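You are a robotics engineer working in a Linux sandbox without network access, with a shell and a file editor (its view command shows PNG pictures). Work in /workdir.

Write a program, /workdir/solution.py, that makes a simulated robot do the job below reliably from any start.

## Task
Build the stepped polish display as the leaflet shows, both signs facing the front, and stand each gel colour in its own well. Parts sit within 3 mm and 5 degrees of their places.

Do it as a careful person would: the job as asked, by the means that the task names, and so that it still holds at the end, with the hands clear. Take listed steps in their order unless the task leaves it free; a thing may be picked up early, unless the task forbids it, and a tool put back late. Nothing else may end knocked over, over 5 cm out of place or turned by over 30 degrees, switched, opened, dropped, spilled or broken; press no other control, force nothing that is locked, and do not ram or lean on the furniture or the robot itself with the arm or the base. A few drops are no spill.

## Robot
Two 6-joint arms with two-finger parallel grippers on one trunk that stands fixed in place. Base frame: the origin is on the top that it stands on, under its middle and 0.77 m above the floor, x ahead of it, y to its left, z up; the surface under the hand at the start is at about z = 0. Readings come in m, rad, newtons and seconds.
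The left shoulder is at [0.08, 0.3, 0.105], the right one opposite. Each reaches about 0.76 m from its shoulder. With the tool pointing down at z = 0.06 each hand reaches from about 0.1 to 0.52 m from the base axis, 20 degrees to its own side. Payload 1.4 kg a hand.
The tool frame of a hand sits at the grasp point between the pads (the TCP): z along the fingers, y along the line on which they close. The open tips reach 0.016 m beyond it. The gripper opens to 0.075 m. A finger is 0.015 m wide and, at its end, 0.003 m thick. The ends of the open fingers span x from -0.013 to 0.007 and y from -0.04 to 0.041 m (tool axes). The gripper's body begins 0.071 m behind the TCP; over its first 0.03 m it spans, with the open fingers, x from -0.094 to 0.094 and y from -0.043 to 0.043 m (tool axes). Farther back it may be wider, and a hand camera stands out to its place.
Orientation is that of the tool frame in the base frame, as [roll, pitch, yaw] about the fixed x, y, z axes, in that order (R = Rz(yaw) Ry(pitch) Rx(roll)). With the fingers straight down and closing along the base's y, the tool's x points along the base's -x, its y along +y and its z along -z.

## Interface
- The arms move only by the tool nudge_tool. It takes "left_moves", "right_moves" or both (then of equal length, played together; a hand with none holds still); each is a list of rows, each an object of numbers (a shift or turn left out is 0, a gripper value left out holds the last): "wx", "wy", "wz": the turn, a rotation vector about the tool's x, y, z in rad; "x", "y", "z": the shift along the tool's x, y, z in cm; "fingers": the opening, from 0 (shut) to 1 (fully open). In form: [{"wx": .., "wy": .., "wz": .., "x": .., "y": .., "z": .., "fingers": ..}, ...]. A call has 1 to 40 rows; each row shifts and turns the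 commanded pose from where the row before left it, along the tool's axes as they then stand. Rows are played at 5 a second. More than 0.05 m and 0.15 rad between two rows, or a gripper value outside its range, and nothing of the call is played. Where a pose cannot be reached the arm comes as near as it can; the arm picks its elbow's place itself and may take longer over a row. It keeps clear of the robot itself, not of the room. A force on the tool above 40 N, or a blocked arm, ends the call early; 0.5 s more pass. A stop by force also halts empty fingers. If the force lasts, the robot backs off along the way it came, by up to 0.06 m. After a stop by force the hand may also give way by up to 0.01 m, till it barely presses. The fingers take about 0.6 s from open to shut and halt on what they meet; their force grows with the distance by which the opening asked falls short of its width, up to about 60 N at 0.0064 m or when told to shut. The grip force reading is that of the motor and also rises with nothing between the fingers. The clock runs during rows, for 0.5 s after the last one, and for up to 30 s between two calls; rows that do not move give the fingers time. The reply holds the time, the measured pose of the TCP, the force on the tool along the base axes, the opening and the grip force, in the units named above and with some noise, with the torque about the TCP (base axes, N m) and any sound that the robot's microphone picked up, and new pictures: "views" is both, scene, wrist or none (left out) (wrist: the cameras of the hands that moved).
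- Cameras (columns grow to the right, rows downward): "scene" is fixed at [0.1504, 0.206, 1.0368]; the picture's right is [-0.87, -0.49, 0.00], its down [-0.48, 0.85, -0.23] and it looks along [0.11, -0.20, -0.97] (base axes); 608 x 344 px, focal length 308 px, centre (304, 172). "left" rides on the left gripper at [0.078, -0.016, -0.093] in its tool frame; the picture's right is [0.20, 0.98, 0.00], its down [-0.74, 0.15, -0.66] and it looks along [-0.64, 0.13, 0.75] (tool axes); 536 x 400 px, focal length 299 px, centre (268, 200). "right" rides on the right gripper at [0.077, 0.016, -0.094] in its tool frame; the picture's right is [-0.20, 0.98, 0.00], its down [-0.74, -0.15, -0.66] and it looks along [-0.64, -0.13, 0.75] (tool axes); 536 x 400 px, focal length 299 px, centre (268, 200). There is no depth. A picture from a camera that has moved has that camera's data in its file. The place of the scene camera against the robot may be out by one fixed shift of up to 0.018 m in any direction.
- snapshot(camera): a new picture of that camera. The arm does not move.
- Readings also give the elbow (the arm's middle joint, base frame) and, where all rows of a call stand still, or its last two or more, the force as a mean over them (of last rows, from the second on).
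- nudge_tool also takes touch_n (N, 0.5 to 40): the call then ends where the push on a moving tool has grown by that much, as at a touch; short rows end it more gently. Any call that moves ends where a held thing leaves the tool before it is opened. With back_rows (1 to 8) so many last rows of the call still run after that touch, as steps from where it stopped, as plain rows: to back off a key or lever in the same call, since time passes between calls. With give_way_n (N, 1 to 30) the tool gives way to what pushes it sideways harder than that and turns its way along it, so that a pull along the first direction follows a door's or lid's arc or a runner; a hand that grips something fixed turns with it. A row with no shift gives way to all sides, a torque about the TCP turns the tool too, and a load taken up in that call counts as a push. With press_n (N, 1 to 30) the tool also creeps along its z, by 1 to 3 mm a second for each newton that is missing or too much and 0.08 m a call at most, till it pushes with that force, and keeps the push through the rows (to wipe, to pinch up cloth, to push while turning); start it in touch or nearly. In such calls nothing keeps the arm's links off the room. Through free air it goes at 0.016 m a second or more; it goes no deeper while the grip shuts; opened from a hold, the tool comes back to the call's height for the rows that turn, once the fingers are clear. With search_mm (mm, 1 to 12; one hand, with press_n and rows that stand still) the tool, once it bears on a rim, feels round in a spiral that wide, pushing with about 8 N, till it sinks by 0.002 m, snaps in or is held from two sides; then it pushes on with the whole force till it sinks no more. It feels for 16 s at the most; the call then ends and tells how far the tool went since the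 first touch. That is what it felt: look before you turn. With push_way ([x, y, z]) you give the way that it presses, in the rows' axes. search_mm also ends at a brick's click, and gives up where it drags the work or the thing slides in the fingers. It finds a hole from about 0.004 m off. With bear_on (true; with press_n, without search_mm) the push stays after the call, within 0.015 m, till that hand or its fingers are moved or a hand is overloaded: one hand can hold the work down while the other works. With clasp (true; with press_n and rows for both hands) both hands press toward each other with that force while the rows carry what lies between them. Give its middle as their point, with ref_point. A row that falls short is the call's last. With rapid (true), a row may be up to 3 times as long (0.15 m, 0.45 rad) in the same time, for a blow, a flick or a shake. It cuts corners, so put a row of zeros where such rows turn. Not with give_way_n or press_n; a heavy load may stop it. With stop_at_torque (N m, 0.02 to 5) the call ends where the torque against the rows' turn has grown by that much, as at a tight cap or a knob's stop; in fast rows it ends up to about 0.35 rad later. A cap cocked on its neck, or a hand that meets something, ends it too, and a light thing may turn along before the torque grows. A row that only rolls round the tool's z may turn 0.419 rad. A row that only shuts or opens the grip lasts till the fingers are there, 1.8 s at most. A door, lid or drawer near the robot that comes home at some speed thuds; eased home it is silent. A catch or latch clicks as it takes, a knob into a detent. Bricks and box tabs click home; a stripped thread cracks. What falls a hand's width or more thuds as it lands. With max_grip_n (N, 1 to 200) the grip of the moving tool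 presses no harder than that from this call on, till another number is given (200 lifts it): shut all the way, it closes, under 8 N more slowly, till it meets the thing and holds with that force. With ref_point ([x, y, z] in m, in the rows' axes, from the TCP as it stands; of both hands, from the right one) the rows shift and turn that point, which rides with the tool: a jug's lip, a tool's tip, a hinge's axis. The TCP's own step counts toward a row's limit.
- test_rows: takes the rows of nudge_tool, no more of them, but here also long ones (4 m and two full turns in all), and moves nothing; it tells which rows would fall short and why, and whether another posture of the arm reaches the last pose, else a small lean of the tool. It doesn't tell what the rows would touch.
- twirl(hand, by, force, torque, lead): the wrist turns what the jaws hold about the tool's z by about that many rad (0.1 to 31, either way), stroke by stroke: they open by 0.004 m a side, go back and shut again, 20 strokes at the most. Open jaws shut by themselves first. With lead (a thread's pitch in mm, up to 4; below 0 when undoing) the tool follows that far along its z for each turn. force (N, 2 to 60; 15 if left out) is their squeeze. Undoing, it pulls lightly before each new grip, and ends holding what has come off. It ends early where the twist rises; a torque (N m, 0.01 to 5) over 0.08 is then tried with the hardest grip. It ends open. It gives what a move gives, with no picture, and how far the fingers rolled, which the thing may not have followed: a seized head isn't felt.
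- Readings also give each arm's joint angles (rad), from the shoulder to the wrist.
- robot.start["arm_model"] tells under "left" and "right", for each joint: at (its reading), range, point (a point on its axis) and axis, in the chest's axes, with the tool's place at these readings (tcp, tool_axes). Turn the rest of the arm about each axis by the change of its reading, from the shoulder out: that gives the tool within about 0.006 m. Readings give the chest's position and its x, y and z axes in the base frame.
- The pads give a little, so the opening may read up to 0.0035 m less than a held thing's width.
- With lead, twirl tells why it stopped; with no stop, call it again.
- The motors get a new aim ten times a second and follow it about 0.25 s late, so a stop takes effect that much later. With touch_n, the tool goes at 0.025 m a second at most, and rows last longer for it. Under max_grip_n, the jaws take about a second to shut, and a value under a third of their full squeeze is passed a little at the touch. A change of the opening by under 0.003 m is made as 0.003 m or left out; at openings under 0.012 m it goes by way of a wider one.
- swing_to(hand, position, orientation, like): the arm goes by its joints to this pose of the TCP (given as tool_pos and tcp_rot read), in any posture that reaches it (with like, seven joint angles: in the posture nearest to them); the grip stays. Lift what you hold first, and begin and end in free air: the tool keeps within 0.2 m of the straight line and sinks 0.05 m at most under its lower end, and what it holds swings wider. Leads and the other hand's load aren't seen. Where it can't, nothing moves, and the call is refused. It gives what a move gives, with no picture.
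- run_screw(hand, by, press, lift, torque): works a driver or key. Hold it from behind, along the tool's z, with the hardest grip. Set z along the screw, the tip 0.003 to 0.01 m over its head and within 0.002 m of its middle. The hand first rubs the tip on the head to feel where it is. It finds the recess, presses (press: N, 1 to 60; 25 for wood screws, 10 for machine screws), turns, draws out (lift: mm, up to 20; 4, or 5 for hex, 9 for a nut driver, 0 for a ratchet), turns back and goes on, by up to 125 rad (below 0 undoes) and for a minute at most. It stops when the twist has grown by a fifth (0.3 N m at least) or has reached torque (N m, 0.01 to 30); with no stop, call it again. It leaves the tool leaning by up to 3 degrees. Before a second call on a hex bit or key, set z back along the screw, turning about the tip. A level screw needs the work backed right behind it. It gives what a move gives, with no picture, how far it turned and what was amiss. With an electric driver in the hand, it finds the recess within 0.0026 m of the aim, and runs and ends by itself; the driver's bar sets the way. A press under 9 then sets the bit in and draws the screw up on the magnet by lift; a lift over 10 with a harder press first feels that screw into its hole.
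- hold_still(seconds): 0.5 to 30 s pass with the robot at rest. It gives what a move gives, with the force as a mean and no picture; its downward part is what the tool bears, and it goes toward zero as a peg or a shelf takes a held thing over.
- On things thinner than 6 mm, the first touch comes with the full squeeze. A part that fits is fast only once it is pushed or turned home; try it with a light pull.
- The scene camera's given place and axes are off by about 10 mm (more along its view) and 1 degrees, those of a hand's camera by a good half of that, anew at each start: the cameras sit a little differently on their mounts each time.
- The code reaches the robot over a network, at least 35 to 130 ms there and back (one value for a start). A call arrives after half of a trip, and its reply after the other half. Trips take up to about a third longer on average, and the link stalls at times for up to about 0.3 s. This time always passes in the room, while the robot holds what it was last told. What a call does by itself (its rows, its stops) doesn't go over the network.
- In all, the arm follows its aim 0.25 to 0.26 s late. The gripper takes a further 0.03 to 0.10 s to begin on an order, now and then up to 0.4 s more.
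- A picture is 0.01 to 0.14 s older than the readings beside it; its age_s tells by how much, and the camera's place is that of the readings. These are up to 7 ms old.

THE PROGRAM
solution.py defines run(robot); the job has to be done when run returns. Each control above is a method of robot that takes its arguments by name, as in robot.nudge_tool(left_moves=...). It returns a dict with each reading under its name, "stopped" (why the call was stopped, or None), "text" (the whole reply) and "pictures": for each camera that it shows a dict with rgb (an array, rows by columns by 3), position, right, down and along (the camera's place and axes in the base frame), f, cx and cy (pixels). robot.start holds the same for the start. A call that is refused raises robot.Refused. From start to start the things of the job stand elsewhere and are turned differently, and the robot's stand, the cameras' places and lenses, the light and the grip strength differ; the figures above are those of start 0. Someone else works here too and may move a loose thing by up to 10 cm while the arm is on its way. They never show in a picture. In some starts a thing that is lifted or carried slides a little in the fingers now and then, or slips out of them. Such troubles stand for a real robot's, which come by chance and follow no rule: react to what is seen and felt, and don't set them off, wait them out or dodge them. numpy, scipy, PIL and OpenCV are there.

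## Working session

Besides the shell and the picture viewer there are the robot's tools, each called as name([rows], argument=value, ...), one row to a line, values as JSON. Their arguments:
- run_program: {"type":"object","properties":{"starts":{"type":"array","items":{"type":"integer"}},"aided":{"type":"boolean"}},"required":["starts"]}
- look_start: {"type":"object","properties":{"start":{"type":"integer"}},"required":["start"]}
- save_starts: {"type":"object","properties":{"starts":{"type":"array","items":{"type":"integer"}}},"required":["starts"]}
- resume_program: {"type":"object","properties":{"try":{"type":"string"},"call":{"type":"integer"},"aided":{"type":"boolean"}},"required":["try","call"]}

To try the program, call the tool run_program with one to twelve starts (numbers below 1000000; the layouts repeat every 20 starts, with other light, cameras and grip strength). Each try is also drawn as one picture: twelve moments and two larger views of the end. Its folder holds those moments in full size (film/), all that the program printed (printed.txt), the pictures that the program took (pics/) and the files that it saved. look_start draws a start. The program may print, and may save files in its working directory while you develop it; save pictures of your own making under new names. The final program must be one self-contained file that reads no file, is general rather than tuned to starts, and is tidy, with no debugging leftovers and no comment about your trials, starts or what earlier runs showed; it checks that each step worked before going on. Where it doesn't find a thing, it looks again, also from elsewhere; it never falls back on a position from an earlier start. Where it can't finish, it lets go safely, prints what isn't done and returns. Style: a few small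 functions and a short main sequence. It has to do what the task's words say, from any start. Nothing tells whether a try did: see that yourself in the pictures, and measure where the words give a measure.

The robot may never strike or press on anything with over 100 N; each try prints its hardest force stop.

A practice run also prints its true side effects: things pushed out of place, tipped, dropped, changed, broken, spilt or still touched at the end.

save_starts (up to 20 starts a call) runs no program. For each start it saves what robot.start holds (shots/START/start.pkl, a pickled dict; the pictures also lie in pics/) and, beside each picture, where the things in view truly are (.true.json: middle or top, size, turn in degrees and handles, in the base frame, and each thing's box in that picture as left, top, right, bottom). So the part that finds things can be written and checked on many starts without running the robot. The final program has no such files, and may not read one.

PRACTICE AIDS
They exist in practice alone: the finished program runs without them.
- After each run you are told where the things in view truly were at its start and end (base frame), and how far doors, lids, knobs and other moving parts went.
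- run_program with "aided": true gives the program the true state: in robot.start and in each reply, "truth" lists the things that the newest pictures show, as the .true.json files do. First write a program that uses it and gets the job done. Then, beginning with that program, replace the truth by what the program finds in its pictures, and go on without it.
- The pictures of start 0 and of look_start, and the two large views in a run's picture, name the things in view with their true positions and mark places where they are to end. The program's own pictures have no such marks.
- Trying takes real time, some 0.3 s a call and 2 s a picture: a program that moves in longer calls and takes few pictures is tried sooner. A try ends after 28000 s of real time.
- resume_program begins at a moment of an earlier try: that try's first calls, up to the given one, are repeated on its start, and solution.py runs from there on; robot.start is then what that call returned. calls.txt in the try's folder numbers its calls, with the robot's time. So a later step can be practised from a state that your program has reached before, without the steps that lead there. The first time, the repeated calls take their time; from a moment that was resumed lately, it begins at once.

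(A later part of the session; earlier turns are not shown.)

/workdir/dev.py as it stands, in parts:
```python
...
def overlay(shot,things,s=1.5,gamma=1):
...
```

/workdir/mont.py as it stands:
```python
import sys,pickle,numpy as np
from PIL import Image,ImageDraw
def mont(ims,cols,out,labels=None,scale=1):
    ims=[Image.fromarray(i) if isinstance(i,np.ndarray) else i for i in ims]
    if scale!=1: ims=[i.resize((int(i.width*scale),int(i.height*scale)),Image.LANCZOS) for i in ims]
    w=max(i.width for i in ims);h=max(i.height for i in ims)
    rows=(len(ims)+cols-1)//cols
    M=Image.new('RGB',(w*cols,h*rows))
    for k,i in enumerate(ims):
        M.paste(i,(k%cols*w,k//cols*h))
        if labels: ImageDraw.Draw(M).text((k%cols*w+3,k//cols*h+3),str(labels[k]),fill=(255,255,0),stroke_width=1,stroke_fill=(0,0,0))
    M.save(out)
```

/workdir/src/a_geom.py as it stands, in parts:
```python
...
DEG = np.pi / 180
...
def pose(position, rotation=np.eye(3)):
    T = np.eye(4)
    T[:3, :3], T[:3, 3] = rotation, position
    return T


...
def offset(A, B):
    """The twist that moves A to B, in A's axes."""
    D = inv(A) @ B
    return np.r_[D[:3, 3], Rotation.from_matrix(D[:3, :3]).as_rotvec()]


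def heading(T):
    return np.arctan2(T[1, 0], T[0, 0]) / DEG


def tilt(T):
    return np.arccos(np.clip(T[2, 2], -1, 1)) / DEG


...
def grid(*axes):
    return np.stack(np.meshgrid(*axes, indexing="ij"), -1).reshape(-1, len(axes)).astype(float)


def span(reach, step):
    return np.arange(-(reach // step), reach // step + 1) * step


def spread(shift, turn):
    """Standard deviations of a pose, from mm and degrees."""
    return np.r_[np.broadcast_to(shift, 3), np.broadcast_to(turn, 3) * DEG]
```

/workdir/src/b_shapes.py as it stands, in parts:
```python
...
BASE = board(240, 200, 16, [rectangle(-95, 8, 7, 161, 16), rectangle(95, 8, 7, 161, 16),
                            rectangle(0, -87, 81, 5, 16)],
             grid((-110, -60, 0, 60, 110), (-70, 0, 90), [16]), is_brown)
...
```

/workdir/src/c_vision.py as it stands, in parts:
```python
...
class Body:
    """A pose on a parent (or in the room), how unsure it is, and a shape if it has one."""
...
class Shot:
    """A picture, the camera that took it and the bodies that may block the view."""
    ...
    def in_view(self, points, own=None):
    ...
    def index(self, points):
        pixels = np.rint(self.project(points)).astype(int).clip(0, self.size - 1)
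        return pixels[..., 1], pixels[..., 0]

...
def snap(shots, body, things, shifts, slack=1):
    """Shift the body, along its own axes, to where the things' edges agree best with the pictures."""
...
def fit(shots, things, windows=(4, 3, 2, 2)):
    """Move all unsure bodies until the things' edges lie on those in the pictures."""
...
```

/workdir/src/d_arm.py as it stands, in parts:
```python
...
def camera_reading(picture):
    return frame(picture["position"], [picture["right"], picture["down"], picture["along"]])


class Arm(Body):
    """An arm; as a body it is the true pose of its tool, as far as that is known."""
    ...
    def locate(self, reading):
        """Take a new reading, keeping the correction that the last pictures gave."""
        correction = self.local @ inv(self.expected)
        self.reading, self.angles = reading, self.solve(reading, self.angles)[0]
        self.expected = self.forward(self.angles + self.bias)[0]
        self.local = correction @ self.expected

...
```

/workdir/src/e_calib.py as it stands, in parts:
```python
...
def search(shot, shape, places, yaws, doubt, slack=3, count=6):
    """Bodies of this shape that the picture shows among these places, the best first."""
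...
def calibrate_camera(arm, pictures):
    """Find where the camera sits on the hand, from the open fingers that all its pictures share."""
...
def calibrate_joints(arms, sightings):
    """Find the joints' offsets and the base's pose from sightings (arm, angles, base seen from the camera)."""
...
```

```bash
cd /workdir; cat src/c_vision.py src/d_arm.py src/e_calib.py; cat ex2.py dev.py
```

```text
# ---------------------------------------------------------------- seeing

class Body:
    """A pose on a parent (or in the room), how unsure it is, and a shape if it has one."""

    def __init__(self, local, doubt=np.zeros(6), shape=None, parent=None):
        self.local, self.doubt, self.shape, self.parent = local, doubt, shape, parent
        self.support = self.seen = 0

    @property
    def pose(self):
        return self.parent.pose @ self.local if self.parent else self.local

    def chain(self):
        return [self] + (self.parent.chain() if self.parent else [])

    def attach(self, parent, doubt):
        self.local = inv(parent.pose) @ self.pose if parent else self.pose
        self.parent, self.doubt = parent, doubt


class Shot:
    """A picture, the camera that took it and the bodies that may block the view."""

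    def __init__(self, picture, camera, blockers):
        self.rgb, self.camera, self.blockers = picture["rgb"], camera, blockers
        self.focal, self.centre = picture["f"], np.array([picture["cx"], picture["cy"]]) - .5
        self.size = np.array(self.rgb.shape[1::-1])
        self.image = cv2.GaussianBlur(self.rgb.astype(np.float32), (0, 0), .7)
        self.maps = {}

    def project(self, points):
        local = apply(inv(self.camera.pose), points)
        return local[..., :2] / np.maximum(local[..., 2:], 1) * self.focal + self.centre

    def in_view(self, points, own=None):
        pixels, eye = self.project(points), self.camera.pose[:3, 3]
        free = ((pixels > 4) & (pixels < self.size - 5)).all(1)
        for body in {*self.blockers, own} - {None}:
            back = inv(body.pose)
            margin = -.15 if body is own else 1.2
            free[free] = ~body.shape.hides(apply(back, points[free]), apply(back, eye), margin)
        return free

    def edges(self, thing):
        rows = thing.shape.outline(apply(inv(thing.pose), self.camera.pose[:3, 3]))
        return rows[self.in_view(apply(thing.pose, rows[:, :3]), thing)]

    def trace(self, T, rows):
        """Where edge samples fall in the picture, and their normals there."""
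        pixels = self.project(apply(T, rows[:, :3]))
        along = self.project(apply(T, rows[:, :3] + .1 * rows[:, 3:6])) - pixels
        return pixels, along[:, ::-1] * [-1, 1] / (norm(along, axis=1, keepdims=True) + 1e-9)

    def match(self, T, rows, window):
        """The likeliest real edge across each sample: pixel, normal, weight and bright side."""
        pixels, normals = self.trace(T, rows)
        steps = span(window + 1.5, .5)
        profile = 0
        for aside in (-1.2, 0, 1.2):
            line = pixels + aside * normals[:, ::-1] * [-1, 1]
            spots = (line[:, None] + steps[:, None] * normals[:, None]).astype(np.float32)
            profile += cv2.remap(self.image, spots, None, cv2.INTER_CUBIC, None, cv2.BORDER_REPLICATE) / 3
        change, steps = profile[:, 2:] - profile[:, :-2], steps[2:-2]
        slope, rise = norm(change, axis=2), np.sign(change.sum(2))[:, 1:-1]
        before, peak, after = slope[:, :-2], slope[:, 1:-1], slope[:, 2:]
        strength = peak / np.sqrt(profile[:, 2:-2].mean(2).clip(0) / 100 + .15)
        strength *= (peak > before) & (peak >= after) & (rise * rows[:, 6:] >= 0)
        best = np.arange(len(rows)), (np.sqrt(strength) * np.exp(-(steps / window) ** 2)).argmax(1)
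        shift = steps[best[1]] + (.25 * (before - after) / np.minimum(before - 2 * peak + after, -1e-6))[best]
        weight = np.clip((strength[best] - 3) / 10, 0, 1)
        return pixels + np.where(weight > 0, shift, 0)[:, None] * normals, normals, weight, rise[best]

    def edge_maps(self, slack):
        """For eight directions, how much of an edge there is within slack pixels."""
        if slack not in self.maps:
            dx, dy = (cv2.Sobel(np.sqrt(self.image + 10), -1, i, 1 - i) / 8 for i in (1, 0))
            maps = []
            for angle in np.arange(8) * np.pi / 8:
                across = norm(dx * np.cos(angle) + dy * np.sin(angle), axis=2)
                along = norm(dy * np.cos(angle) - dx * np.sin(angle), axis=2)
                edge = np.clip((across - 1.5 * along) / .5, 0, 1).astype(np.float32)
                edge = cv2.dilate(edge, np.ones((2 * slack - 1,) * 2))
                maps.append(cv2.GaussianBlur(edge, (0, 0), .5 * slack + .3))
            self.maps[slack] = np.array(maps)
        return self.maps[slack]

    def index(self, points):
        pixels = np.rint(self.project(points)).astype(int).clip(0, self.size - 1)
        return pixels[..., 1], pixels[..., 0]

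    def score(self, thing, shifts, slack):
        """The edge evidence for the thing at each of these shifts in the room."""
        rows = self.edges(thing)
        rows = rows[::len(rows) // 150 + 1]
        normals = self.trace(thing.pose, rows)[1]
        way = np.rint(np.arctan2(normals[:, 1], normals[:, 0]) * 8 / np.pi).astype(int) % 8
        v, u = self.index(apply(thing.pose, rows[:, :3]) + shifts[:, None])
        return self.edge_maps(slack)[way, v, u].sum(1)


def snap(shots, body, things, shifts, slack=1):
    """Shift the body, along its own axes, to where the things' edges agree best with the pictures."""
    total = -1e-3 * norm(shifts, axis=1)
    for shot, thing in itertools.product(shots, things):
        sense = (body in thing.chain()) - (body in shot.camera.chain())
        if sense:
            total += shot.score(thing, sense * shifts @ body.pose[:3, :3].T, slack)
    body.local = body.local @ pose(shifts[total.argmax()])


def edge_equations(shot, thing, rows, found, bodies):
    """The edge samples' misses in pixels, and their derivatives by each body's twist."""
    points, camera = apply(thing.pose, rows[:, :3]), shot.camera.pose
    local, (pixels, normals) = apply(inv(camera), points), found[:2]
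    pull = np.c_[normals, -(normals * local[:, :2]).sum(1) / local[:, 2]] * shot.focal / local[:, 2:]
    pull = pull @ camera[:3, :3].T
    columns = []
    for body in bodies:
        sense = (body in thing.chain()) - (body in shot.camera.chain())
        T = body.pose
        columns.append(sense * body.doubt * np.c_[pull @ T[:3, :3], np.cross(points - T[:3, 3], pull) @ T[:3, :3]])
    return ((pixels - shot.project(points)) * normals).sum(1), np.hstack(columns)


def fit(shots, things, windows=(4, 3, 2, 2)):
    """Move all unsure bodies until the things' edges lie on those in the pictures."""
    chains = [body for end in things + [shot.camera for shot in shots] for body in end.chain()]
    bodies = [body for body in dict.fromkeys(chains) if body.doubt.any()]
    starts, count = [body.local for body in bodies], 6 * len(bodies)
    state = np.zeros(count + len(shots))  # the twists, then how far each picture's bright sides swell
    pairs = [(k, shot, thing, shot.edges(thing)) for k, shot in enumerate(shots) for thing in things]
    pairs = [pair for pair in pairs if len(pair[3])]
    hits = {thing: [] for thing in things}
    for window in windows:
        matches = [shot.match(thing.pose, rows, window) for _, shot, thing, rows in pairs]
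        for _ in range(3):
            normal, gradient = np.eye(len(state)), -state
            hits = {thing: [] for thing in things}
            for (k, shot, thing, rows), found in zip(pairs, matches):
                miss, jacobian = edge_equations(shot, thing, rows, found, bodies)
                swell = np.outer(-.15 * found[3], np.arange(len(shots)) == k)
                jacobian, miss = np.c_[jacobian, swell], miss - swell @ state[count:]
                weight = 8 / window * found[2] / (1 + (5 * miss / window) ** 2)
                normal = normal + jacobian.T * weight @ jacobian
                gradient = gradient + jacobian.T * weight @ miss
                hits[thing] += list((found[2] > .1) & (abs(miss) < .8))
            state = state + np.linalg.solve(normal, gradient)
            for k, (body, start) in enumerate(zip(bodies, starts)):
                body.local = moved(start, state[6 * k:6 * k + 6] * body.doubt)
    for thing, hit in hits.items():
        thing.seen, thing.support = len(hit), sum(hit) / max(len(hit), 20)


def candidates(shot, shape, places, yaws, slack, count):
    """The likeliest upright poses of a shape among these places and turns."""
    maps, scores = shot.edge_maps(slack), []
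    rays = grid(np.arange(0, shot.size[1], 4), np.arange(0, shot.size[0], 4))[:, ::-1]
    rays = np.c_[(rays - shot.centre) / shot.focal, np.ones(len(rays))]
    free = shot.in_view(apply(shot.camera.pose, 170 * rays)).reshape(-1, len(range(0, shot.size[0], 4)))
    coloured = shape.colour(*shot.image.transpose(2, 0, 1)) if shape.colour else None
    for yaw in yaws:
        score, kept = np.zeros(len(places)), np.arange(len(places))
        if shape.colour:
            v, u = shot.index(apply(at(yaw=yaw), shape.spots) + places[:, None])
            shown = free[v // 4, u // 4]
            share = (coloured[v, u] & shown).sum(1) / np.maximum(shown.sum(1), .4 * len(shape.spots))
            kept = kept[share > .55]
        if len(kept):
            T = at(*np.median(places[kept], axis=0), yaw)
            eye = apply(inv(T), shot.camera.pose[:3, 3])
            rows = shape.outline(eye)
            rows = rows[~shape.hides(rows[:, :3], eye, -.15)]
            rows = rows[::len(rows) // 120 + 1]
            points = apply(at(yaw=yaw), rows[:, :3]) + places[kept, None]
            along = shot.project(points + rows[:, 3:6] @ T[:3, :3].T) - shot.project(points)
            way = np.rint(np.arctan2(along[..., 0], -along[..., 1]) * 8 / np.pi).astype(int) % 8
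            v, u = shot.index(points)
            shown = free[v // 4, u // 4]
            score[kept] = (maps[way, v, u] * shown).sum(1) / (.7 * shown.sum(1) + .3 * len(rows))
        scores.append(score)
    scores, found = np.array(scores), []
    while len(found) < count and scores.max() > .15:
        i, j = np.unravel_index(scores.argmax(), scores.shape)
        found.append(at(*places[j], yaws[i]))
        scores[np.ix_(abs(wrap(yaws - yaws[i])) < 12, norm(places - places[j], axis=1) < 12)] = 0
    return found


# ---------------------------------------------------------------- moving

def tool_reading(reply, name):
    rotation = Rotation.from_euler("xyz", reply[name + "_tcp_rot"]).as_matrix()
    return pose(1000 * np.array(reply[name + "_tool_pos"]), rotation)


def frame(position, axes):
    return pose(1000 * np.array(position), Rotation.from_matrix(np.transpose(axes)).as_matrix())


def camera_reading(picture):
    return frame(picture["position"], [picture["right"], picture["down"], picture["along"]])


class Arm(Body):
    """An arm; as a body it is the true pose of its tool, as far as that is known."""

    def __init__(self, robot, name):
        super().__init__(np.eye(4), spread(2, .5))
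        self.robot, self.name, self.side = robot, name, 1 if name == "left" else -1
        start, joints = robot.start, [0, 1, 3, 4, 5, 6]
        model, chest = start["arm_model"][name], np.array([0, 0, .105])
        self.rest, self.limits = np.array(model["at"])[joints], np.array(model["range"])[joints]
        self.pivots, self.axes = 1000 * (np.array(model["point"])[joints] + chest), np.array(model["axis"])[joints]
        self.rest_pose = frame(model["tcp"] + chest, model["tool_axes"])
        self.command = tool_reading(start, name)
        self.mount = inv(self.command) @ camera_reading(start["pictures"][name])
        self.camera = Body(self.mount, parent=self)
        self.fingers = [Body(np.eye(4), shape=shape, parent=self) for shape in FINGERS]
        self.gripper = self.fingers + [Body(np.eye(4), shape=WRIST, parent=self)]
        self.bias, self.angles, self.load = np.zeros(6), self.rest, None
        self.expected = self.local
        self.read(start)

    def forward(self, angles):
        T, pivots, axes = np.eye(4), [], []
        for pivot, axis, angle in zip(self.pivots, self.axes, angles - self.rest):
            pivots.append(apply(T, pivot))
            axes.append(T[:3, :3] @ axis)
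            turn = rot(axis * angle)
            T = T @ pose(pivot - turn @ pivot, turn)
        T = T @ self.rest_pose
        return T, np.c_[np.cross(axes, T[:3, 3] - pivots) / 200, axes].T

    def bearing(self, T):
        x, y = T[:2, 3] - self.pivots[0, :2]
        return np.arctan2(y, x) / DEG

    def solve(self, T, angles=None):
        """The joint angles for a tool pose, and how far they keep from their limits."""
        if angles is None:
            angles = self.rest + [self.bearing(T) * DEG * self.axes[0, 2], 0, 0, 0, 0, 0]
            roll = heading(inv(self.forward(angles)[0]) @ T) * DEG
            angles[5] += roll * self.axes[5] @ self.rest_pose[:3, 2]
        for _ in range(40):
            now, jacobian = self.forward(angles)
            miss = (offset(now, T).reshape(2, 3) @ now[:3, :3].T / [[200], [1]]).ravel()
            if abs(miss).max() < 1e-5:
                return angles, (np.c_[angles, -angles] - self.limits * [1, -1]).min()
            step = np.linalg.solve(jacobian.T @ jacobian + 1e-4 * np.eye(6), jacobian.T @ miss)
            angles = angles + step * min(1, .4 / abs(step).max())
        return angles, -1

    def slack(self, T):
        """How far, in rad, the motors keep from their limits at this true tool pose."""
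        angles, slack = self.solve(T)
        angles = angles - self.bias
        return slack if slack == -1 else (np.c_[angles, -angles] - self.limits * [1, -1]).min()

    def locate(self, reading):
        """Take a new reading, keeping the correction that the last pictures gave."""
        correction = self.local @ inv(self.expected)
        self.reading, self.angles = reading, self.solve(reading, self.angles)[0]
        self.expected = self.forward(self.angles + self.bias)[0]
        self.local = correction @ self.expected

    def read(self, reply):
        self.locate(tool_reading(reply, self.name))
        self.width = 1000 * reply[self.name + "_width"]
        self.force = np.array(reply[self.name + "_contact_force"])
        for body, side in zip(self.fingers, (-1, 1)):
            body.local = at(y=side * self.width / 2)

    def aim(self, T):
        """The command that should bring the tool truly to T."""
        return self.forward(self.solve(self.expected @ inv(self.local) @ T)[0] - self.bias)[0]

    def rows(self, commands):
        twists = [offset(a, b) for a, b in zip([self.command] + commands, commands)]
        return [dict(zip(("x", "y", "z", "wx", "wy", "wz"), map(float, t / [10, 10, 10, 1, 1, 1]))) for t in twists]

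    def play(self, commands, opening=None, **options):
        """Go through the commands; False if a force stopped the arm."""
        for first in range(0, len(commands), 40):
            rows = self.rows(commands[first:first + 40])
            if opening is not None:
                rows[0]["fingers"] = min(opening / 75, 1)
            reply = self.robot.nudge_tool(**{self.name + "_moves": rows}, **options)
            self.read(reply)
            self.command = commands[first:first + 40][-1]
            if reply["stopped"]:
                print(self.name, "stopped:", reply["stopped"])
                self.command = self.reading
                return False
        return True

    def line(self, start, end, pace):
        """Evenly spaced commands along a straight line, pace mm apart at most."""
        twist = offset(start, end)
        count = int(max(norm(twist[:3]) / pace, norm(twist[3:]) / min(.12, pace / 150))) + 1
        return [moved(start, twist * k / count) for k in range(1, count + 1)]

    def arc(self, start, end):
        """Commands that turn all joints evenly from start to end, easing in and out."""
        a, b = self.solve(start)[0], self.solve(end)[0]
        for count in itertools.count(2):
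            shares = np.linspace(0, 1, count + 1)
            shares = shares - .1 * np.sin(2 * np.pi * shares)
            path = [self.forward(a + share * (b - a))[0] for share in shares]
            twists = np.array([offset(p, q) for p, q in zip(path, path[1:])])
            if norm(twists[:, :3], axis=1).max() < 42 and norm(twists[:, 3:], axis=1).max() < .145:
                return path[1:]

    def travel(self, *goals, opening=None):
        """Swing through free air by way of these poses."""
        self.local, path = self.expected, [self.command]
        for goal in goals:
            path += self.arc(path[-1], self.aim(goal))
        return self.play(path[1:] + path[-1:], opening)

    def slide(self, goal, pace=15, opening=None, **options):
        path = self.line(self.command, self.aim(goal), pace)
        return self.play(path + path[-1:], opening, **options)

    def grip(self, opening, force=200):
        return self.play([self.command] * 3, opening, max_grip_n=force)

    def shot(self, blockers=()):
        """A picture taken at rest."""
        for _ in range(3):
            picture, before = self.robot.snapshot(camera=self.name)["pictures"][self.name], self.reading
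            self.locate(camera_reading(picture) @ inv(self.mount))
            if norm(offset(before, self.reading)[:3]) < .4:
                break
        return Shot(picture, self.camera, self.gripper + list(blockers))


# ---------------------------------------------------------------- getting to know the arms

def search(shot, shape, places, yaws, doubt, slack=3, count=6):
    """Bodies of this shape that the picture shows among these places, the best first."""
    found = []
    movable = [(body, body.local) for body in shot.camera.chain()]
    for T in candidates(shot, shape, places, yaws, slack, count):
        thing = Body(T, doubt, shape)
        fit([shot], [thing], (3 * slack, 2 * slack, slack, 3, 2))
        found.append(thing)
        for body, local in movable:
            body.local = local
    return sorted(found, key=lambda thing: -thing.support * thing.seen ** .25)


def calibrate_camera(arm, pictures):
    """Find where the camera sits on the hand, from the open fingers that all its pictures share."""
    mean = dict(pictures[0], rgb=np.mean([picture["rgb"] for picture in pictures], axis=0))
    shot = Shot(mean, arm.camera, [])
    snap([shot], arm.camera, arm.fingers, grid(*[span(21, 1.5)] * 3), 2)
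    arm.camera.doubt = spread(5, .35)
    fit([shot], arm.fingers, (6, 4, 3, 2, 2))
    arm.camera.doubt = np.zeros(6)
    return min(body.support for body in arm.fingers) > .5


def calibrate_joints(arms, sightings):
    """Find the joints' offsets and the base's pose from sightings (arm, angles, base seen from the camera)."""
    def misses(x):
        base, out = at(x[0], x[1], 0, x[2]), []
        for arm, angles, seen in sightings:
            own = x[3:].reshape(2, 12)[arms.index(arm)]
            hand = arm.forward(angles + own[:6] * 2.5 * DEG)[0]
            camera = hand @ moved(arm.camera.local, own[6:] * spread(.6, .2))
            out.append(offset(base, camera @ seen) / spread(.7, .2))
        return np.array(out)

    def cost(x):
        out = misses(x)
        return np.r_[(out / (1 + (out ** 2).mean(1, keepdims=True) / 9) ** .25).ravel(), x[3:]]

    guesses = [arm.forward(angles + arm.bias)[0] @ arm.camera.local @ seen for arm, angles, seen in sightings]
    guess = min(guesses, key=lambda T: np.median([norm(offset(T, U) / spread(1, 1)) for U in guesses]))
    x = least_squares(cost, np.r_[guess[:2, 3], heading(guess), np.zeros(24)], max_nfev=30).x
    errors = np.sqrt((misses(x) ** 2).mean(1))
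    for arm, own in zip(arms, x[3:].reshape(2, 12)):
        arm.bias = own[:6] * 2.5 * DEG
        arm.camera.local = moved(arm.camera.local, own[6:] * spread(.6, .2))
        arm.locate(arm.reading)
    return at(x[0], x[1], 0, x[2]), errors

import pickle
def park(arm): return tool(250,arm.side*260,190,-arm.side*10,20)
SURVEY=((205,125,165,48,12),(190,140,125,45,26),(220,70,130,5,5),(290,125,125,105,0),(270,70,150,155,-32))
def run(robot):
    arms=[Arm(robot,'left'),Arm(robot,'right')];log={}
    for arm in arms:
        s=arm.side;log[arm.name]=[]
        arm.travel(park(arm))
        for x,y,z,yaw,lean in SURVEY:
            T=tool(x,s*y,z,-s*yaw,lean)
            arm.travel(T);log[arm.name].append(robot.snapshot(camera=arm.name)['pictures'][arm.name])
        arm.travel(park(arm))
    pickle.dump((robot.start,log),open('log.pkl','wb'))
import glob,pickle,time,json,sys
for f in sorted(glob.glob('/workdir/src/*.py')): exec(compile(open(f).read(),f,'exec'))
from mont import mont
np.set_printoptions(precision=2,suppress=True,linewidth=200)
def overlay(shot,things,s=1.5,gamma=1):
    im=cv2.resize((255*(shot.rgb/255)**gamma).astype(np.uint8),None,fx=s,fy=s,interpolation=cv2.INTER_CUBIC).copy()
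    for t in things:
        r=shot.edges(t)
        if not len(r):continue
        px,n=shot.trace(t.pose,r);m=shot.match(t.pose,r,2);ok=(m[2]>.1)&(abs(((m[0]-px)*n).sum(1))<.9)
        for u,o in zip(px,ok): cv2.circle(im,tuple(np.round(((u+.5)*s-.5)*16).astype(int)),10,(0,255,0) if o else (255,0,0),-1,cv2.LINE_AA,4)
    return im
```

```bash
cd /workdir; cat mont.py; cat > t1.py <<'EOF'
from dev import *
class R: pass
TRUE={3:(302,-6,-4),12:(248,31,91),1:(220,-35,84),5:(358,2,-93)}
ims=[]
for st in (3,12,1,5):
    start,log=pickle.load(open(f'runs/007_start{st}/log.pkl','rb'))
    r=R();r.start=start
    arms=[Arm(r,'left'),Arm(r,'right')]
    for arm in arms:
        t=time.time()
        ok=calibrate_camera(arm,log[arm.name]+[start['pictures'][arm.name]])
        o=offset(arm.mount,arm.camera.local)
        print(st,arm.name,ok,o[:3],o[3:]/DEG,[round(f.support,2) for f in arm.fingers],round(time.time()-t,2),arm.width)
        mean=dict(log[arm.name][0],rgb=np.mean([p['rgb'] for p in log[arm.name]],0))
        ims.append(overlay(Shot(mean,arm.camera,[]),arm.fingers,1)[100:])
print(len(ims))
mont(ims,'v/a.png',3) if 0 else None
pickle.dump(ims,open('/tmp/ims.pkl','wb'))
EOF
python t1.py
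```

```text
import sys,pickle,numpy as np
from PIL import Image,ImageDraw
def mont(ims,cols,out,labels=None,scale=1):
    ims=[Image.fromarray(i) if isinstance(i,np.ndarray) else i for i in ims]
    if scale!=1: ims=[i.resize((int(i.width*scale),int(i.height*scale)),Image.LANCZOS) for i in ims]
    w=max(i.width for i in ims);h=max(i.height for i in ims)
    rows=(len(ims)+cols-1)//cols
    M=Image.new('RGB',(w*cols,h*rows))
    for k,i in enumerate(ims):
        M.paste(i,(k%cols*w,k//cols*h))
        if labels: ImageDraw.Draw(M).text((k%cols*w+3,k//cols*h+3),str(labels[k]),fill=(255,255,0),stroke_width=1,stroke_fill=(0,0,0))
    M.save(out)
3 left True [-10.    -4.3    5.76] [ 0.27 -0.2   0.22] [np.float64(0.88), np.float64(0.97)] 0.62 75.0
3 right True [-3.4  -4.08 -2.22] [ 0.78 -0.14  0.12] [np.float64(0.97), np.float64(0.92)] 0.59 75.0
12 left True [-4.93 -0.58 -1.74] [-0.41  0.32 -0.03] [np.float64(0.94), np.float64(0.97)] 0.47 75.0
12 right True [-1.12 -0.29 -8.91] [-0.33  0.33 -0.65] [np.float64(0.97), np.float64(0.93)] 0.47 75.0
1 left True [-2.8  -2.8   0.01] [ 0.4   0.1  -0.14] [np.float64(0.86), np.float64(0.97)] 0.45 74.89999999999999
1 right True [-0.21  0.58 -4.95] [ 0.15 -0.14 -0.42] [np.float64(0.97), np.float64(0.93)] 0.46 74.89999999999999
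5 left True [2.97 6.   2.78] [0.58 0.13 0.01] [np.float64(0.85), np.float64(0.97)] 0.54 75.0
5 right True [-2.72 -2.56 -8.21] [ 0.22 -0.01 -0.19] [np.float64(0.96), np.float64(0.92)] 0.45 75.0
8
```

```bash
cd /workdir; cat > t2.py <<'EOF'
from dev import *
class R: pass
TRUE={3:(302,-6,-4),12:(248,31,91),1:(220,-35,84),5:(358,2,-93)}
for st in map(int,sys.argv[1:]):
    ims=[]
    start,log=pickle.load(open(f'runs/007_start{st}/log.pkl','rb'))
    r=R();r.start=start
    arms=[Arm(r,'left'),Arm(r,'right')]
    sight=[]
    for arm in arms:
        ok=calibrate_camera(arm,log[arm.name]+[start['pictures'][arm.name]])
        for p in log[arm.name]:
            t=time.time()
            arm.locate(camera_reading(p)@inv(arm.mount))
            shot=Shot(p,arm.camera,arm.gripper)
            arm.doubt=np.zeros(6)
            f=search(shot,BASE,grid(np.arange(150,430,6),np.arange(-130,131,6),[0]),np.arange(-180,180,4.),spread(25,5),slack=5,count=6)
            print(st,arm.name,round(time.time()-t,1),[(b.pose[:3,3].round().tolist(),round(heading(b.pose)),round(tilt(b.pose),1),round(b.support,2),b.seen) for b in f[:2]])
            ims.append(overlay(shot,f[:1],1))
            if f and f[0].support>.6: sight.append((arm,arm.angles,inv(arm.camera.pose)@f[0].pose))
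    t=time.time()
    base,err=calibrate_joints(arms,sight)
    print(base[:2,3],heading(base),TRUE[st],err,[a.bias/DEG for a in arms],time.time()-t)
    mont(ims,4,f'v/a{st}.png',scale=.8)
EOF
python t2.py 3 12
```

```text
3 left 2.2 [([295.0, -14.0, -1.0], -7, np.float64(1.0), np.float64(0.99), 678), ([294.0, -10.0, 0.0], -7, np.float64(1.8), np.float64(0.9), 679)]
3 left 2.5 [([296.0, -15.0, -2.0], -7, np.float64(0.3), np.float64(1.0), 695), ([296.0, -15.0, -2.0], 173, np.float64(0.3), np.float64(0.88), 716)]
3 left 2.8 [([295.0, -11.0, -1.0], -7, np.float64(1.7), np.float64(1.0), 460), ([295.0, -11.0, -1.0], 173, np.float64(1.7), np.float64(0.83), 452)]
3 left 2.0 [([296.0, -12.0, -0.0], -7, np.float64(1.4), np.float64(1.0), 420), ([297.0, -5.0, 1.0], 173, np.float64(2.6), np.float64(0.64), 430)]
3 left 2.5 [([296.0, -8.0, -4.0], -6, np.float64(2.3), np.float64(1.0), 520), ([296.0, -8.0, -4.0], 174, np.float64(2.3), np.float64(0.86), 581)]
3 right 2.0 [([310.0, -3.0, 3.0], -8, np.float64(1.5), np.float64(0.97), 699), ([309.0, -7.0, 4.0], -7, np.float64(2.4), np.float64(0.77), 698)]
3 right 2.4 [([310.0, -3.0, 6.0], -7, np.float64(2.3), np.float64(0.98), 711), ([310.0, -3.0, 6.0], 173, np.float64(2.3), np.float64(0.9), 684)]
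3 right 2.4 [([310.0, -5.0, 2.0], -8, np.float64(1.4), np.float64(1.0), 558), ([310.0, -5.0, 2.0], 172, np.float64(1.4), np.float64(0.85), 570)]
3 right 2.1 [([310.0, -4.0, 1.0], -8, np.float64(0.9), np.float64(0.99), 582), ([310.0, -4.0, 1.0], 172, np.float64(0.9), np.float64(0.88), 571)]
3 right 2.6 [([306.0, 1.0, 6.0], -7, np.float64(3.4), np.float64(0.99), 497), ([306.0, 1.0, 6.0], 173, np.float64(3.4), np.float64(0.85), 498)]
[305.08  -9.68] -4.249101207130927 (302, -6, -4) [0.33 0.93 1.   0.89 1.01 0.56 0.71 0.91 0.8  1.07] [array([ 0.28,  0.34, -0.32, -0.14,  1.44,  2.71]), array([-1.04,  0.15, -0.01,  0.89, -0.15, -4.41])] 0.7139887809753418
12 left 1.9 [([238.0, 29.0, -2.0], 91, np.float64(3.4), np.float64(0.97), 540), ([238.0, 29.0, -2.0], 91, np.float64(3.4), np.float64(0.95), 568)]
12 left 1.8 [([240.0, 29.0, -3.0], 91, np.float64(3.1), np.float64(0.98), 574), ([240.0, 29.0, -3.0], -89, np.float64(3.2), np.float64(0.85), 585)]
12 left 2.0 [([242.0, 31.0, -1.0], 92, np.float64(3.4), np.float64(1.0), 383), ([242.0, 31.0, -1.0], 92, np.float64(3.4), np.float64(0.99), 362)]
12 left 2.1 [([241.0, 33.0, -1.0], 92, np.float64(2.9), np.float64(1.0), 595), ([241.0, 33.0, -1.0], -88, np.float64(2.9), np.float64(0.91), 572)]
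12 left 2.1 [([242.0, 40.0, -4.0], 92, np.float64(2.6), np.float64(0.97), 347), ([242.0, 40.0, -4.0], 92, np.float64(2.6), np.float64(0.99), 314)]
12 right 1.6 [([242.0, 9.0, -15.0], 89, np.float64(5.1), np.float64(0.96), 615), ([224.0, -25.0, 11.0], 91, np.float64(6.9), np.float64(0.6), 505)]
12 right 1.2 [([238.0, -35.0, 6.0], -91, np.float64(5.1), np.float64(0.47), 603), ([229.0, 13.0, -12.0], -92, np.float64(2.9), np.float64(0.46), 593)]
12 right 1.4 [([246.0, 11.0, -9.0], 89, np.float64(5.2), np.float64(0.99), 306), ([233.0, 12.0, -8.0], -91, np.float64(2.6), np.float64(0.69), 308)]
12 right 2.0 [([247.0, 12.0, -7.0], 89, np.float64(4.7), np.float64(0.95), 593), ([247.0, 12.0, -7.0], 89, np.float64(4.7), np.float64(0.95), 546)]
12 right 1.6 [([253.0, 4.0, 4.0], 89, np.float64(2.0), np.float64(0.85), 314), ([252.0, 4.0, 4.0], -91, np.float64(1.6), np.float64(0.74), 337)]
[262.3   39.12] 93.29984163357817 (248, 31, 91) [0.72 1.   0.9  1.21 1.31 0.68 1.45 1.53 8.46] [array([-1.15,  0.09, -0.26, -0.85,  2.61, -0.14]), array([ 1.75,  1.83, -2.73, -3.39,  1.59, -3.14])] 0.750157356262207
```

```bash
cd /workdir; cat > t3.py <<'EOF'
from dev import *
class R: pass
TRUE={3:(302,-6,-4),12:(248,31,91),1:(220,-35,84),5:(358,2,-93)}
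tops=[]
for st in map(int,sys.argv[1:]):
    start,log=pickle.load(open(f'runs/007_start{st}/log.pkl','rb'))
    r=R();r.start=start
    arms=[Arm(r,'left'),Arm(r,'right')]
    views=[]
    for arm in arms:
        ok=calibrate_camera(arm,log[arm.name]+[start['pictures'][arm.name]])
        arm.doubt=np.zeros(6)
        views+=[(arm,p) for p in log[arm.name]]
    def look(arm,p):
        arm.local=arm.expected
        arm.locate(camera_reading(p)@inv(arm.mount))
        return Shot(p,arm.camera,arm.gripper)
    sight=[]
    for arm,p in views:
        if p is not log[arm.name][0] and p is not log[arm.name][1] and p is not log[arm.name][3]: continue
        f=search(look(arm,p),BASE,grid(np.arange(150,430,6),np.arange(-130,131,6),[0]),np.arange(-180,180,4.),spread(25,5),slack=5,count=6)
        if f and f[0].support>.85: sight.append((arm,arm.angles,inv(arm.camera.pose)@f[0].pose))
    for it in range(2):
        base,err=calibrate_joints(arms,sight)
        print(st,base[:2,3],heading(base),TRUE[st],err,[a.bias/DEG for a in arms])
        sight=[]
        for arm,p in views:
            shot=look(arm,p);b=Body(base,spread(10,3),BASE)
            snap([shot],b,[b],grid(span(12,2),span(12,2),span(12,3)),2)
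            fit([shot],[b],(8,5,3,2,2))
            if b.support>.85: sight.append((arm,arm.angles,inv(arm.camera.pose)@b.pose))
            else: print('lost',b.support)
    base,err=calibrate_joints(arms,sight)
    print(st,base[:2,3],heading(base),TRUE[st],err,[a.bias/DEG for a in arms])
    G=grid(np.arange(560,0,-2.),np.arange(400,-400,-2.),[0])
    stack=[]
    for arm,p in views:
        shot=look(arm,p)
        ok=shot.in_view(G);v,u=shot.index(G)
        stack.append(np.where(ok[:,None],shot.image[v,u],np.nan))
    top=np.nanmedian(stack,0).reshape(280,400,3)
    tops.append(np.nan_to_num(top).astype(np.uint8))
mont(tops,2,'v/a.png',scale=1.5)
EOF
python t3.py 3 12 1 5 2>&1 | grep -v Warn
```

```text
  top=np.nanmedian(stack,0).reshape(280,400,3)
3 [304.25  -9.58] -4.404324110410731 (302, -6, -4) [0.34 0.53 0.28 0.28 0.54 0.39] [array([ 0.4 ,  0.06, -0.14, -0.06,  1.27,  2.56]), array([-0.64, -0.05,  0.12,  1.01, -0.11, -3.98])]
3 [305.02  -9.63] -4.235789979984261 (302, -6, -4) [0.31 0.88 1.05 0.83 1.07 0.53 0.66 0.91 0.77 1.11] [array([ 0.29,  0.33, -0.27, -0.17,  1.42,  2.7 ]), array([-1.04,  0.17, -0.01,  0.87, -0.17, -4.41])]
3 [304.85  -9.58] -4.221527339868706 (302, -6, -4) [0.33 0.88 0.92 0.88 1.07 0.53 0.65 0.81 0.84 1.1 ] [array([ 0.3 ,  0.35, -0.24, -0.2 ,  1.44,  2.75]), array([-1.03,  0.2 , -0.  ,  0.85, -0.17, -4.36])]
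12 [256.56  37.23] 92.08260428904173 (248, 31, 91) [0.5  0.63 0.66 0.69 0.58] [array([-0.13, -0.46,  0.16, -0.72,  2.55, -0.36]), array([ 2.97,  0.51, -1.57, -3.08,  2.01, -0.6 ])]
12 [257.99  35.79] 92.41843291087315 (248, 31, 91) [0.68 0.95 0.97 1.1  1.42 0.56 0.78 0.74 0.92 1.25] [array([-0.21,  0.13, -0.27, -0.84,  2.57, -0.08]), array([ 2.43,  0.46, -1.39, -3.25,  1.94, -1.47])]
12 [257.94  35.79] 92.4450892428491 (248, 31, 91) [0.67 0.94 0.91 1.14 1.42 0.58 0.78 0.7  0.95 1.21] [array([-0.21,  0.18, -0.3 , -0.83,  2.58, -0.04]), array([ 2.46,  0.46, -1.42, -3.23,  1.96, -1.49])]
1 [237.65 -29.62] 84.95703240015999 (220, -35, 84) [1.06 1.11 0.47] [array([ 0.  ,  0.05, -0.43, -2.52,  2.18, -1.39]), array([0., 0., 0., 0., 0., 0.])]
lost 0.37367303609341823
lost 0.3135755258126195
lost 0.3969849246231156
lost 0.23304347826086957
lost 0.4421768707482993
1 [237.99 -30.31] 84.55160349365885 (220, -35, 84) [0.72 1.12 1.82 0.8  2.07] [array([-0.  ,  0.26, -0.43, -2.73,  2.18, -1.78]), array([0., 0., 0., 0., 0., 0.])]
lost 0.39787234042553193
lost 0.37404580152671757
lost 0.3324396782841823
lost 0.23992994746059546
lost 0.4377104377104377
1 [238.22 -30.1 ] 84.655207538523 (220, -35, 84) [0.75 1.12 1.61 0.9  2.02] [array([-0.  ,  0.34, -0.46, -2.7 ,  2.24, -1.69]), array([0., 0., 0., 0., 0., 0.])]
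5 [363.79  -4.49] -93.42373514074184 (358, 2, -93) [0.52 0.58 0.41] [array([ 0.,  0., -0., -0., -0.,  0.]), array([-0.  , -0.01, -0.11,  0.41,  3.14, -0.28])]
lost 0.4277673545966229
lost 0.44336569579288027
lost 0.3960923623445826
lost 0.5708955223880597
lost 0.5059665871121718
5 [363.74  -3.83] -93.26287464009211 (358, 2, -93) [0.57 0.84 0.77 0.73 1.09] [array([ 0., -0.,  0., -0.,  0.,  0.]), array([-0.  , -0.02,  0.11,  0.12,  3.25, -0.36])]
lost 0.4205607476635514
lost 0.45395799676898224
lost 0.39184397163120566
lost 0.5682242990654206
lost 0.34844868735083534
5 [363.7   -3.91] -93.29453786810883 (358, 2, -93) [0.56 0.84 0.72 0.76 1.06] [array([ 0., -0., -0.,  0.,  0., -0.]), array([ 0.  , -0.02,  0.17,  0.07,  3.27, -0.32])]
```

View /workdir/v/a.png

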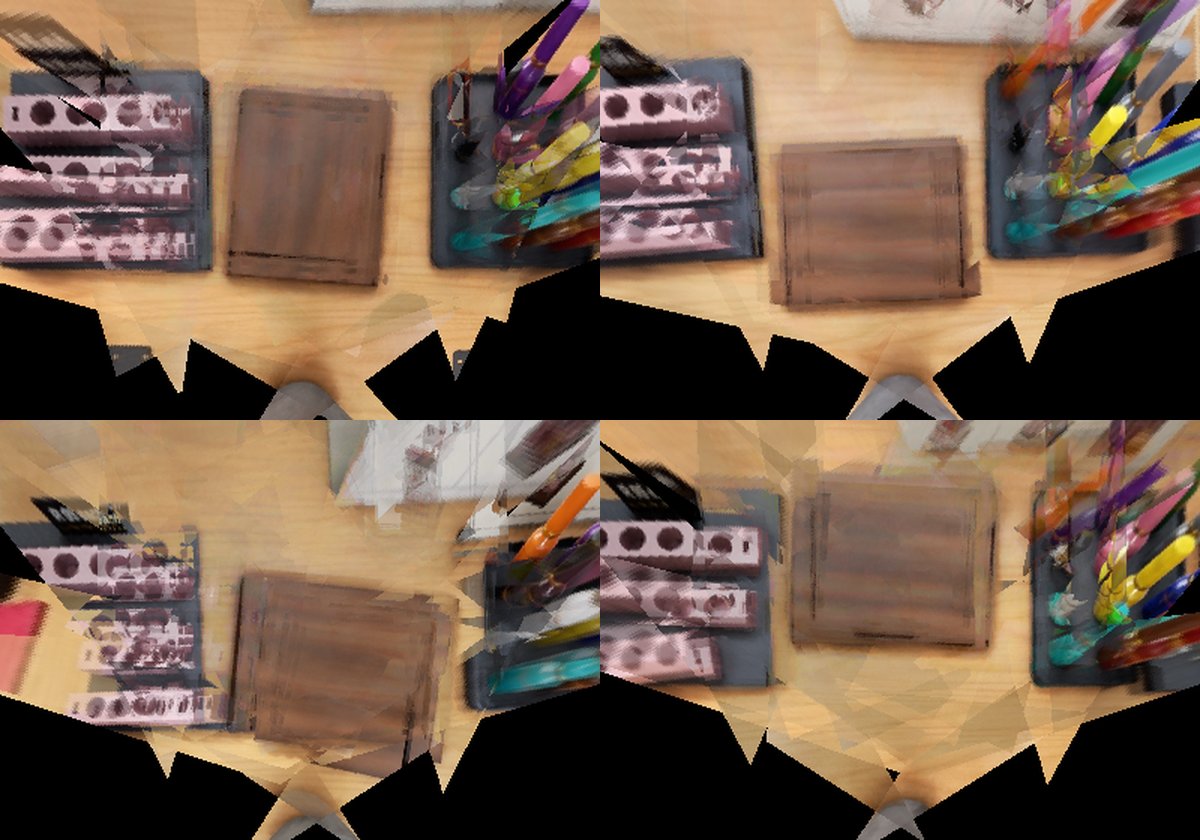

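```bash
cd /workdir; cat > t4.py <<'EOF'
from dev import *
ims=[]
for st,n in ((1,'right'),(5,'left'),(1,'left')):
    start,log=pickle.load(open(f'runs/007_start{st}/log.pkl','rb'))
    ims+=[p['rgb'] for p in log[n]]
mont(ims,5,'v/a.png',scale=.6)
for st in (3,12,1,5):
    start,log=pickle.load(open(f'runs/007_start{st}/log.pkl','rb'))
    for n in log:
        print(st,n,[np.median(p['rgb'][300:400,230:300].reshape(-1,3),0).tolist() for p in log[n]])
EOF
python t4.py
```

```text
3 left [[201.0, 198.0, 195.0], [188.0, 186.0, 183.0], [159.0, 129.0, 92.0], [73.0, 90.5, 76.0], [198.0, 156.0, 103.0]]
3 right [[185.0, 154.0, 109.0], [177.0, 162.0, 152.0], [196.0, 182.5, 173.0], [82.0, 59.0, 65.0], [212.0, 164.0, 111.0]]
12 left [[186.0, 172.0, 166.0], [198.0, 186.0, 179.0], [160.0, 124.0, 88.0], [49.0, 50.0, 52.0], [124.0, 85.0, 66.0]]
12 right [[65.5, 59.0, 57.0], [65.0, 58.0, 56.0], [74.0, 67.0, 64.0], [61.0, 59.0, 62.0], [134.0, 123.0, 110.0]]
1 left [[210.0, 209.0, 209.0], [156.0, 156.0, 156.0], [147.0, 124.0, 101.0], [53.0, 44.0, 43.0], [117.0, 81.0, 62.0]]
1 right [[177.0, 170.0, 160.0], [188.0, 183.0, 176.0], [145.0, 126.0, 105.0], [60.0, 53.0, 58.0], [129.0, 104.0, 81.0]]
5 left [[48.0, 42.0, 37.0], [45.0, 37.0, 30.0], [56.0, 49.0, 42.0], [36.5, 35.0, 34.0], [93.0, 94.0, 87.0]]
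5 right [[147.0, 119.0, 83.0], [164.0, 148.0, 127.0], [127.0, 107.0, 90.0], [57.0, 49.0, 50.0], [229.0, 183.0, 125.0]]
```

View /workdir/v/a.png

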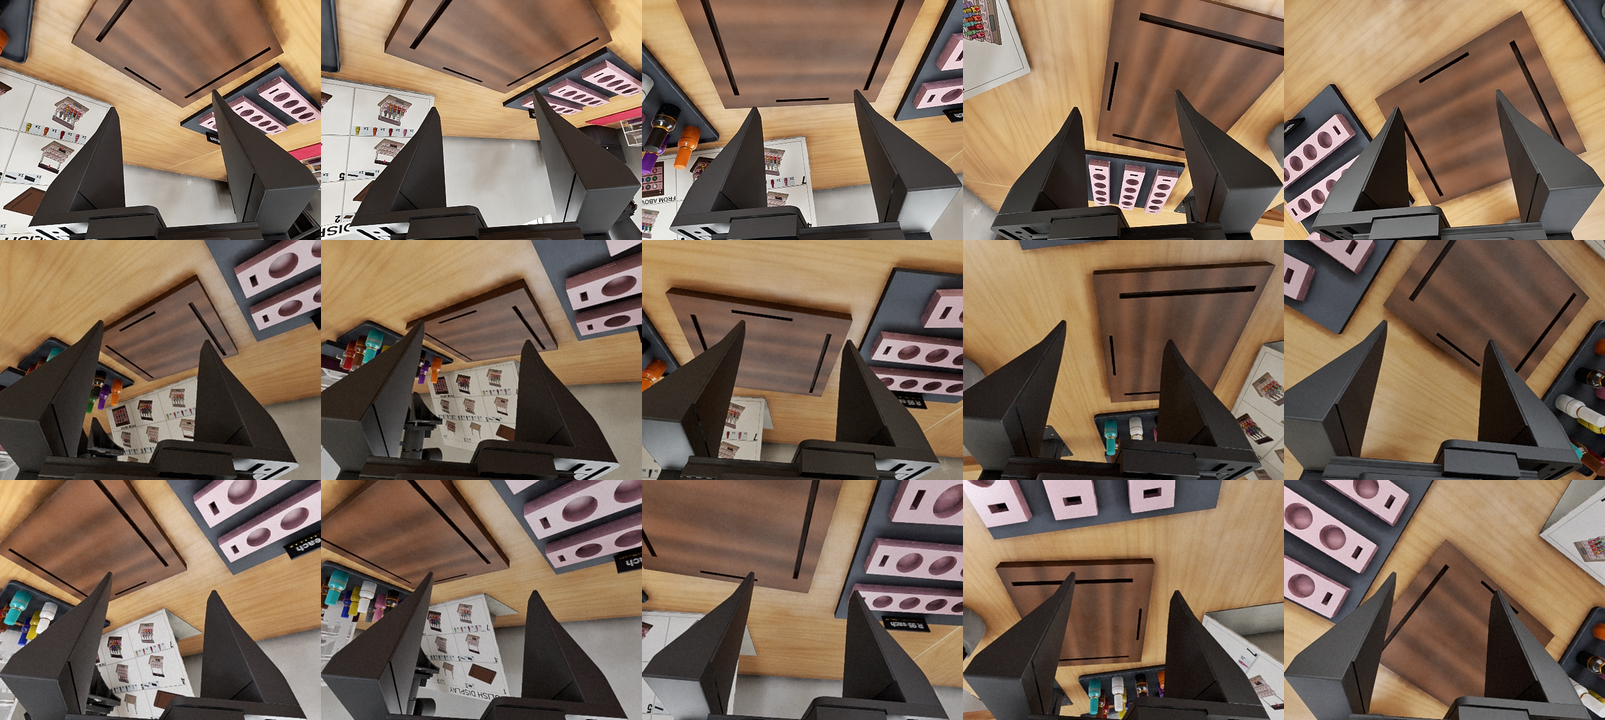

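```bash
cd /workdir; python t2.py 1 5 2>&1 | sed 's/np.float64//g'
```

```text
1 left 1.4 [([212.0, -23.0, -5.0], 86, (3.9), (0.98), 516), ([215.0, -25.0, -7.0], 85, (4.6), (0.84), 609)]
1 left 1.7 [([216.0, -25.0, -10.0], 85, (4.1), (0.99), 560), ([217.0, -26.0, -10.0], 85, (4.1), (0.99), 450)]
1 left 1.8 [([218.0, -25.0, -0.0], 86, (4.9), (1.0), 252), ([217.0, -25.0, -2.0], -94, (3.8), (0.9), 230)]
1 left 1.7 [([217.0, -24.0, -1.0], 86, (4.0), (0.99), 562), ([217.0, -24.0, -1.0], 86, (4.0), (0.97), 578)]
1 left 1.5 [([224.0, -16.0, -5.0], 86, (2.6), (0.99), 274), ([224.0, -16.0, -5.0], 86, (2.8), (0.95), 291)]
1 right 1.2 [([203.0, -73.0, 4.0], 84, (4.6), (0.44), 412), ([250.0, 158.0, -21.0], 1, (7.3), (0.32), 557)]
1 right 1.0 [([256.0, 115.0, -5.0], 91, (4.5), (0.41), 625), ([188.0, -74.0, 6.0], 87, (4.8), (0.41), 399)]
1 right 1.4 [([219.0, -68.0, -3.0], 83, (6.7), (1.0), 358), ([219.0, -68.0, -3.0], 83, (6.7), (0.98), 368)]
1 right 1.5 [([218.0, -66.0, 9.0], 82, (1.8), (0.55), 554), ([203.0, -61.0, 2.0], -99, (0.9), (0.51), 532)]
1 right 1.6 [([234.0, -73.0, -1.0], 83, (5.0), (1.0), 440), ([234.0, -73.0, -1.0], 83, (5.1), (0.99), 419)]
[245.31 -27.44] 86.24592350613277 (220, -35, 84) [0.8  1.33 2.07 1.12 2.15 1.32 1.03] [array([-1.19,  0.47, -0.53, -2.74,  2.19, -1.29]), array([ 2.03,  1.86, -2.45, -5.68,  1.32, -1.92])] 0.5237245559692383
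5 left 2.0 [([346.0, 27.0, 2.0], 87, (4.8), (0.55), 607), ([361.0, 24.0, -4.0], -91, (3.2), (0.51), 664)]
5 left 2.2 [([355.0, 21.0, -13.0], 90, (2.1), (0.55), 652), ([342.0, 58.0, 4.0], 89, (3.3), (0.55), 639)]
5 left 2.2 [([361.0, 24.0, -10.0], -91, (3.2), (1.0), 532), ([361.0, 24.0, -10.0], 89, (3.2), (0.85), 543)]
5 left 1.9 [([357.0, 24.0, -2.0], -92, (7.4), (0.62), 530), ([359.0, 23.0, -2.0], 89, (2.1), (0.61), 532)]
5 left 2.4 [([368.0, 26.0, -4.0], -92, (2.6), (0.96), 408), ([365.0, 27.0, -3.0], 89, (3.6), (0.73), 396)]
5 right 1.3 [([347.0, 11.0, -3.0], -93, (3.4), (0.98), 607), ([348.0, 11.0, -3.0], -93, (3.4), (0.95), 574)]
5 right 1.5 [([348.0, 12.0, -3.0], -92, (3.2), (0.96), 619), ([348.0, 12.0, -3.0], -92, (3.2), (0.94), 644)]
5 right 2.0 [([350.0, 8.0, -3.0], -94, (3.8), (0.99), 580), ([350.0, 8.0, -3.0], 86, (3.8), (0.88), 574)]
5 right 1.6 [([353.0, 6.0, -1.0], -94, (3.0), (0.97), 541), ([353.0, 6.0, -1.0], -94, (3.0), (0.95), 542)]
5 right 1.9 [([351.0, 0.0, -9.0], -94, (3.3), (0.96), 471), ([351.0, 1.0, -9.0], 86, (3.3), (0.81), 474)]
[371.22  -9.78] -94.86908325700237 (358, 2, -93) [ 1.19 10.18  1.58  0.53  0.86  0.69  1.07  1.11] [array([ 1.11,  1.36, -1.87, -3.33,  0.09, -2.53]), array([-1.24,  0.31, -0.23,  0.16,  3.28,  0.04])] 0.5786099433898926
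```

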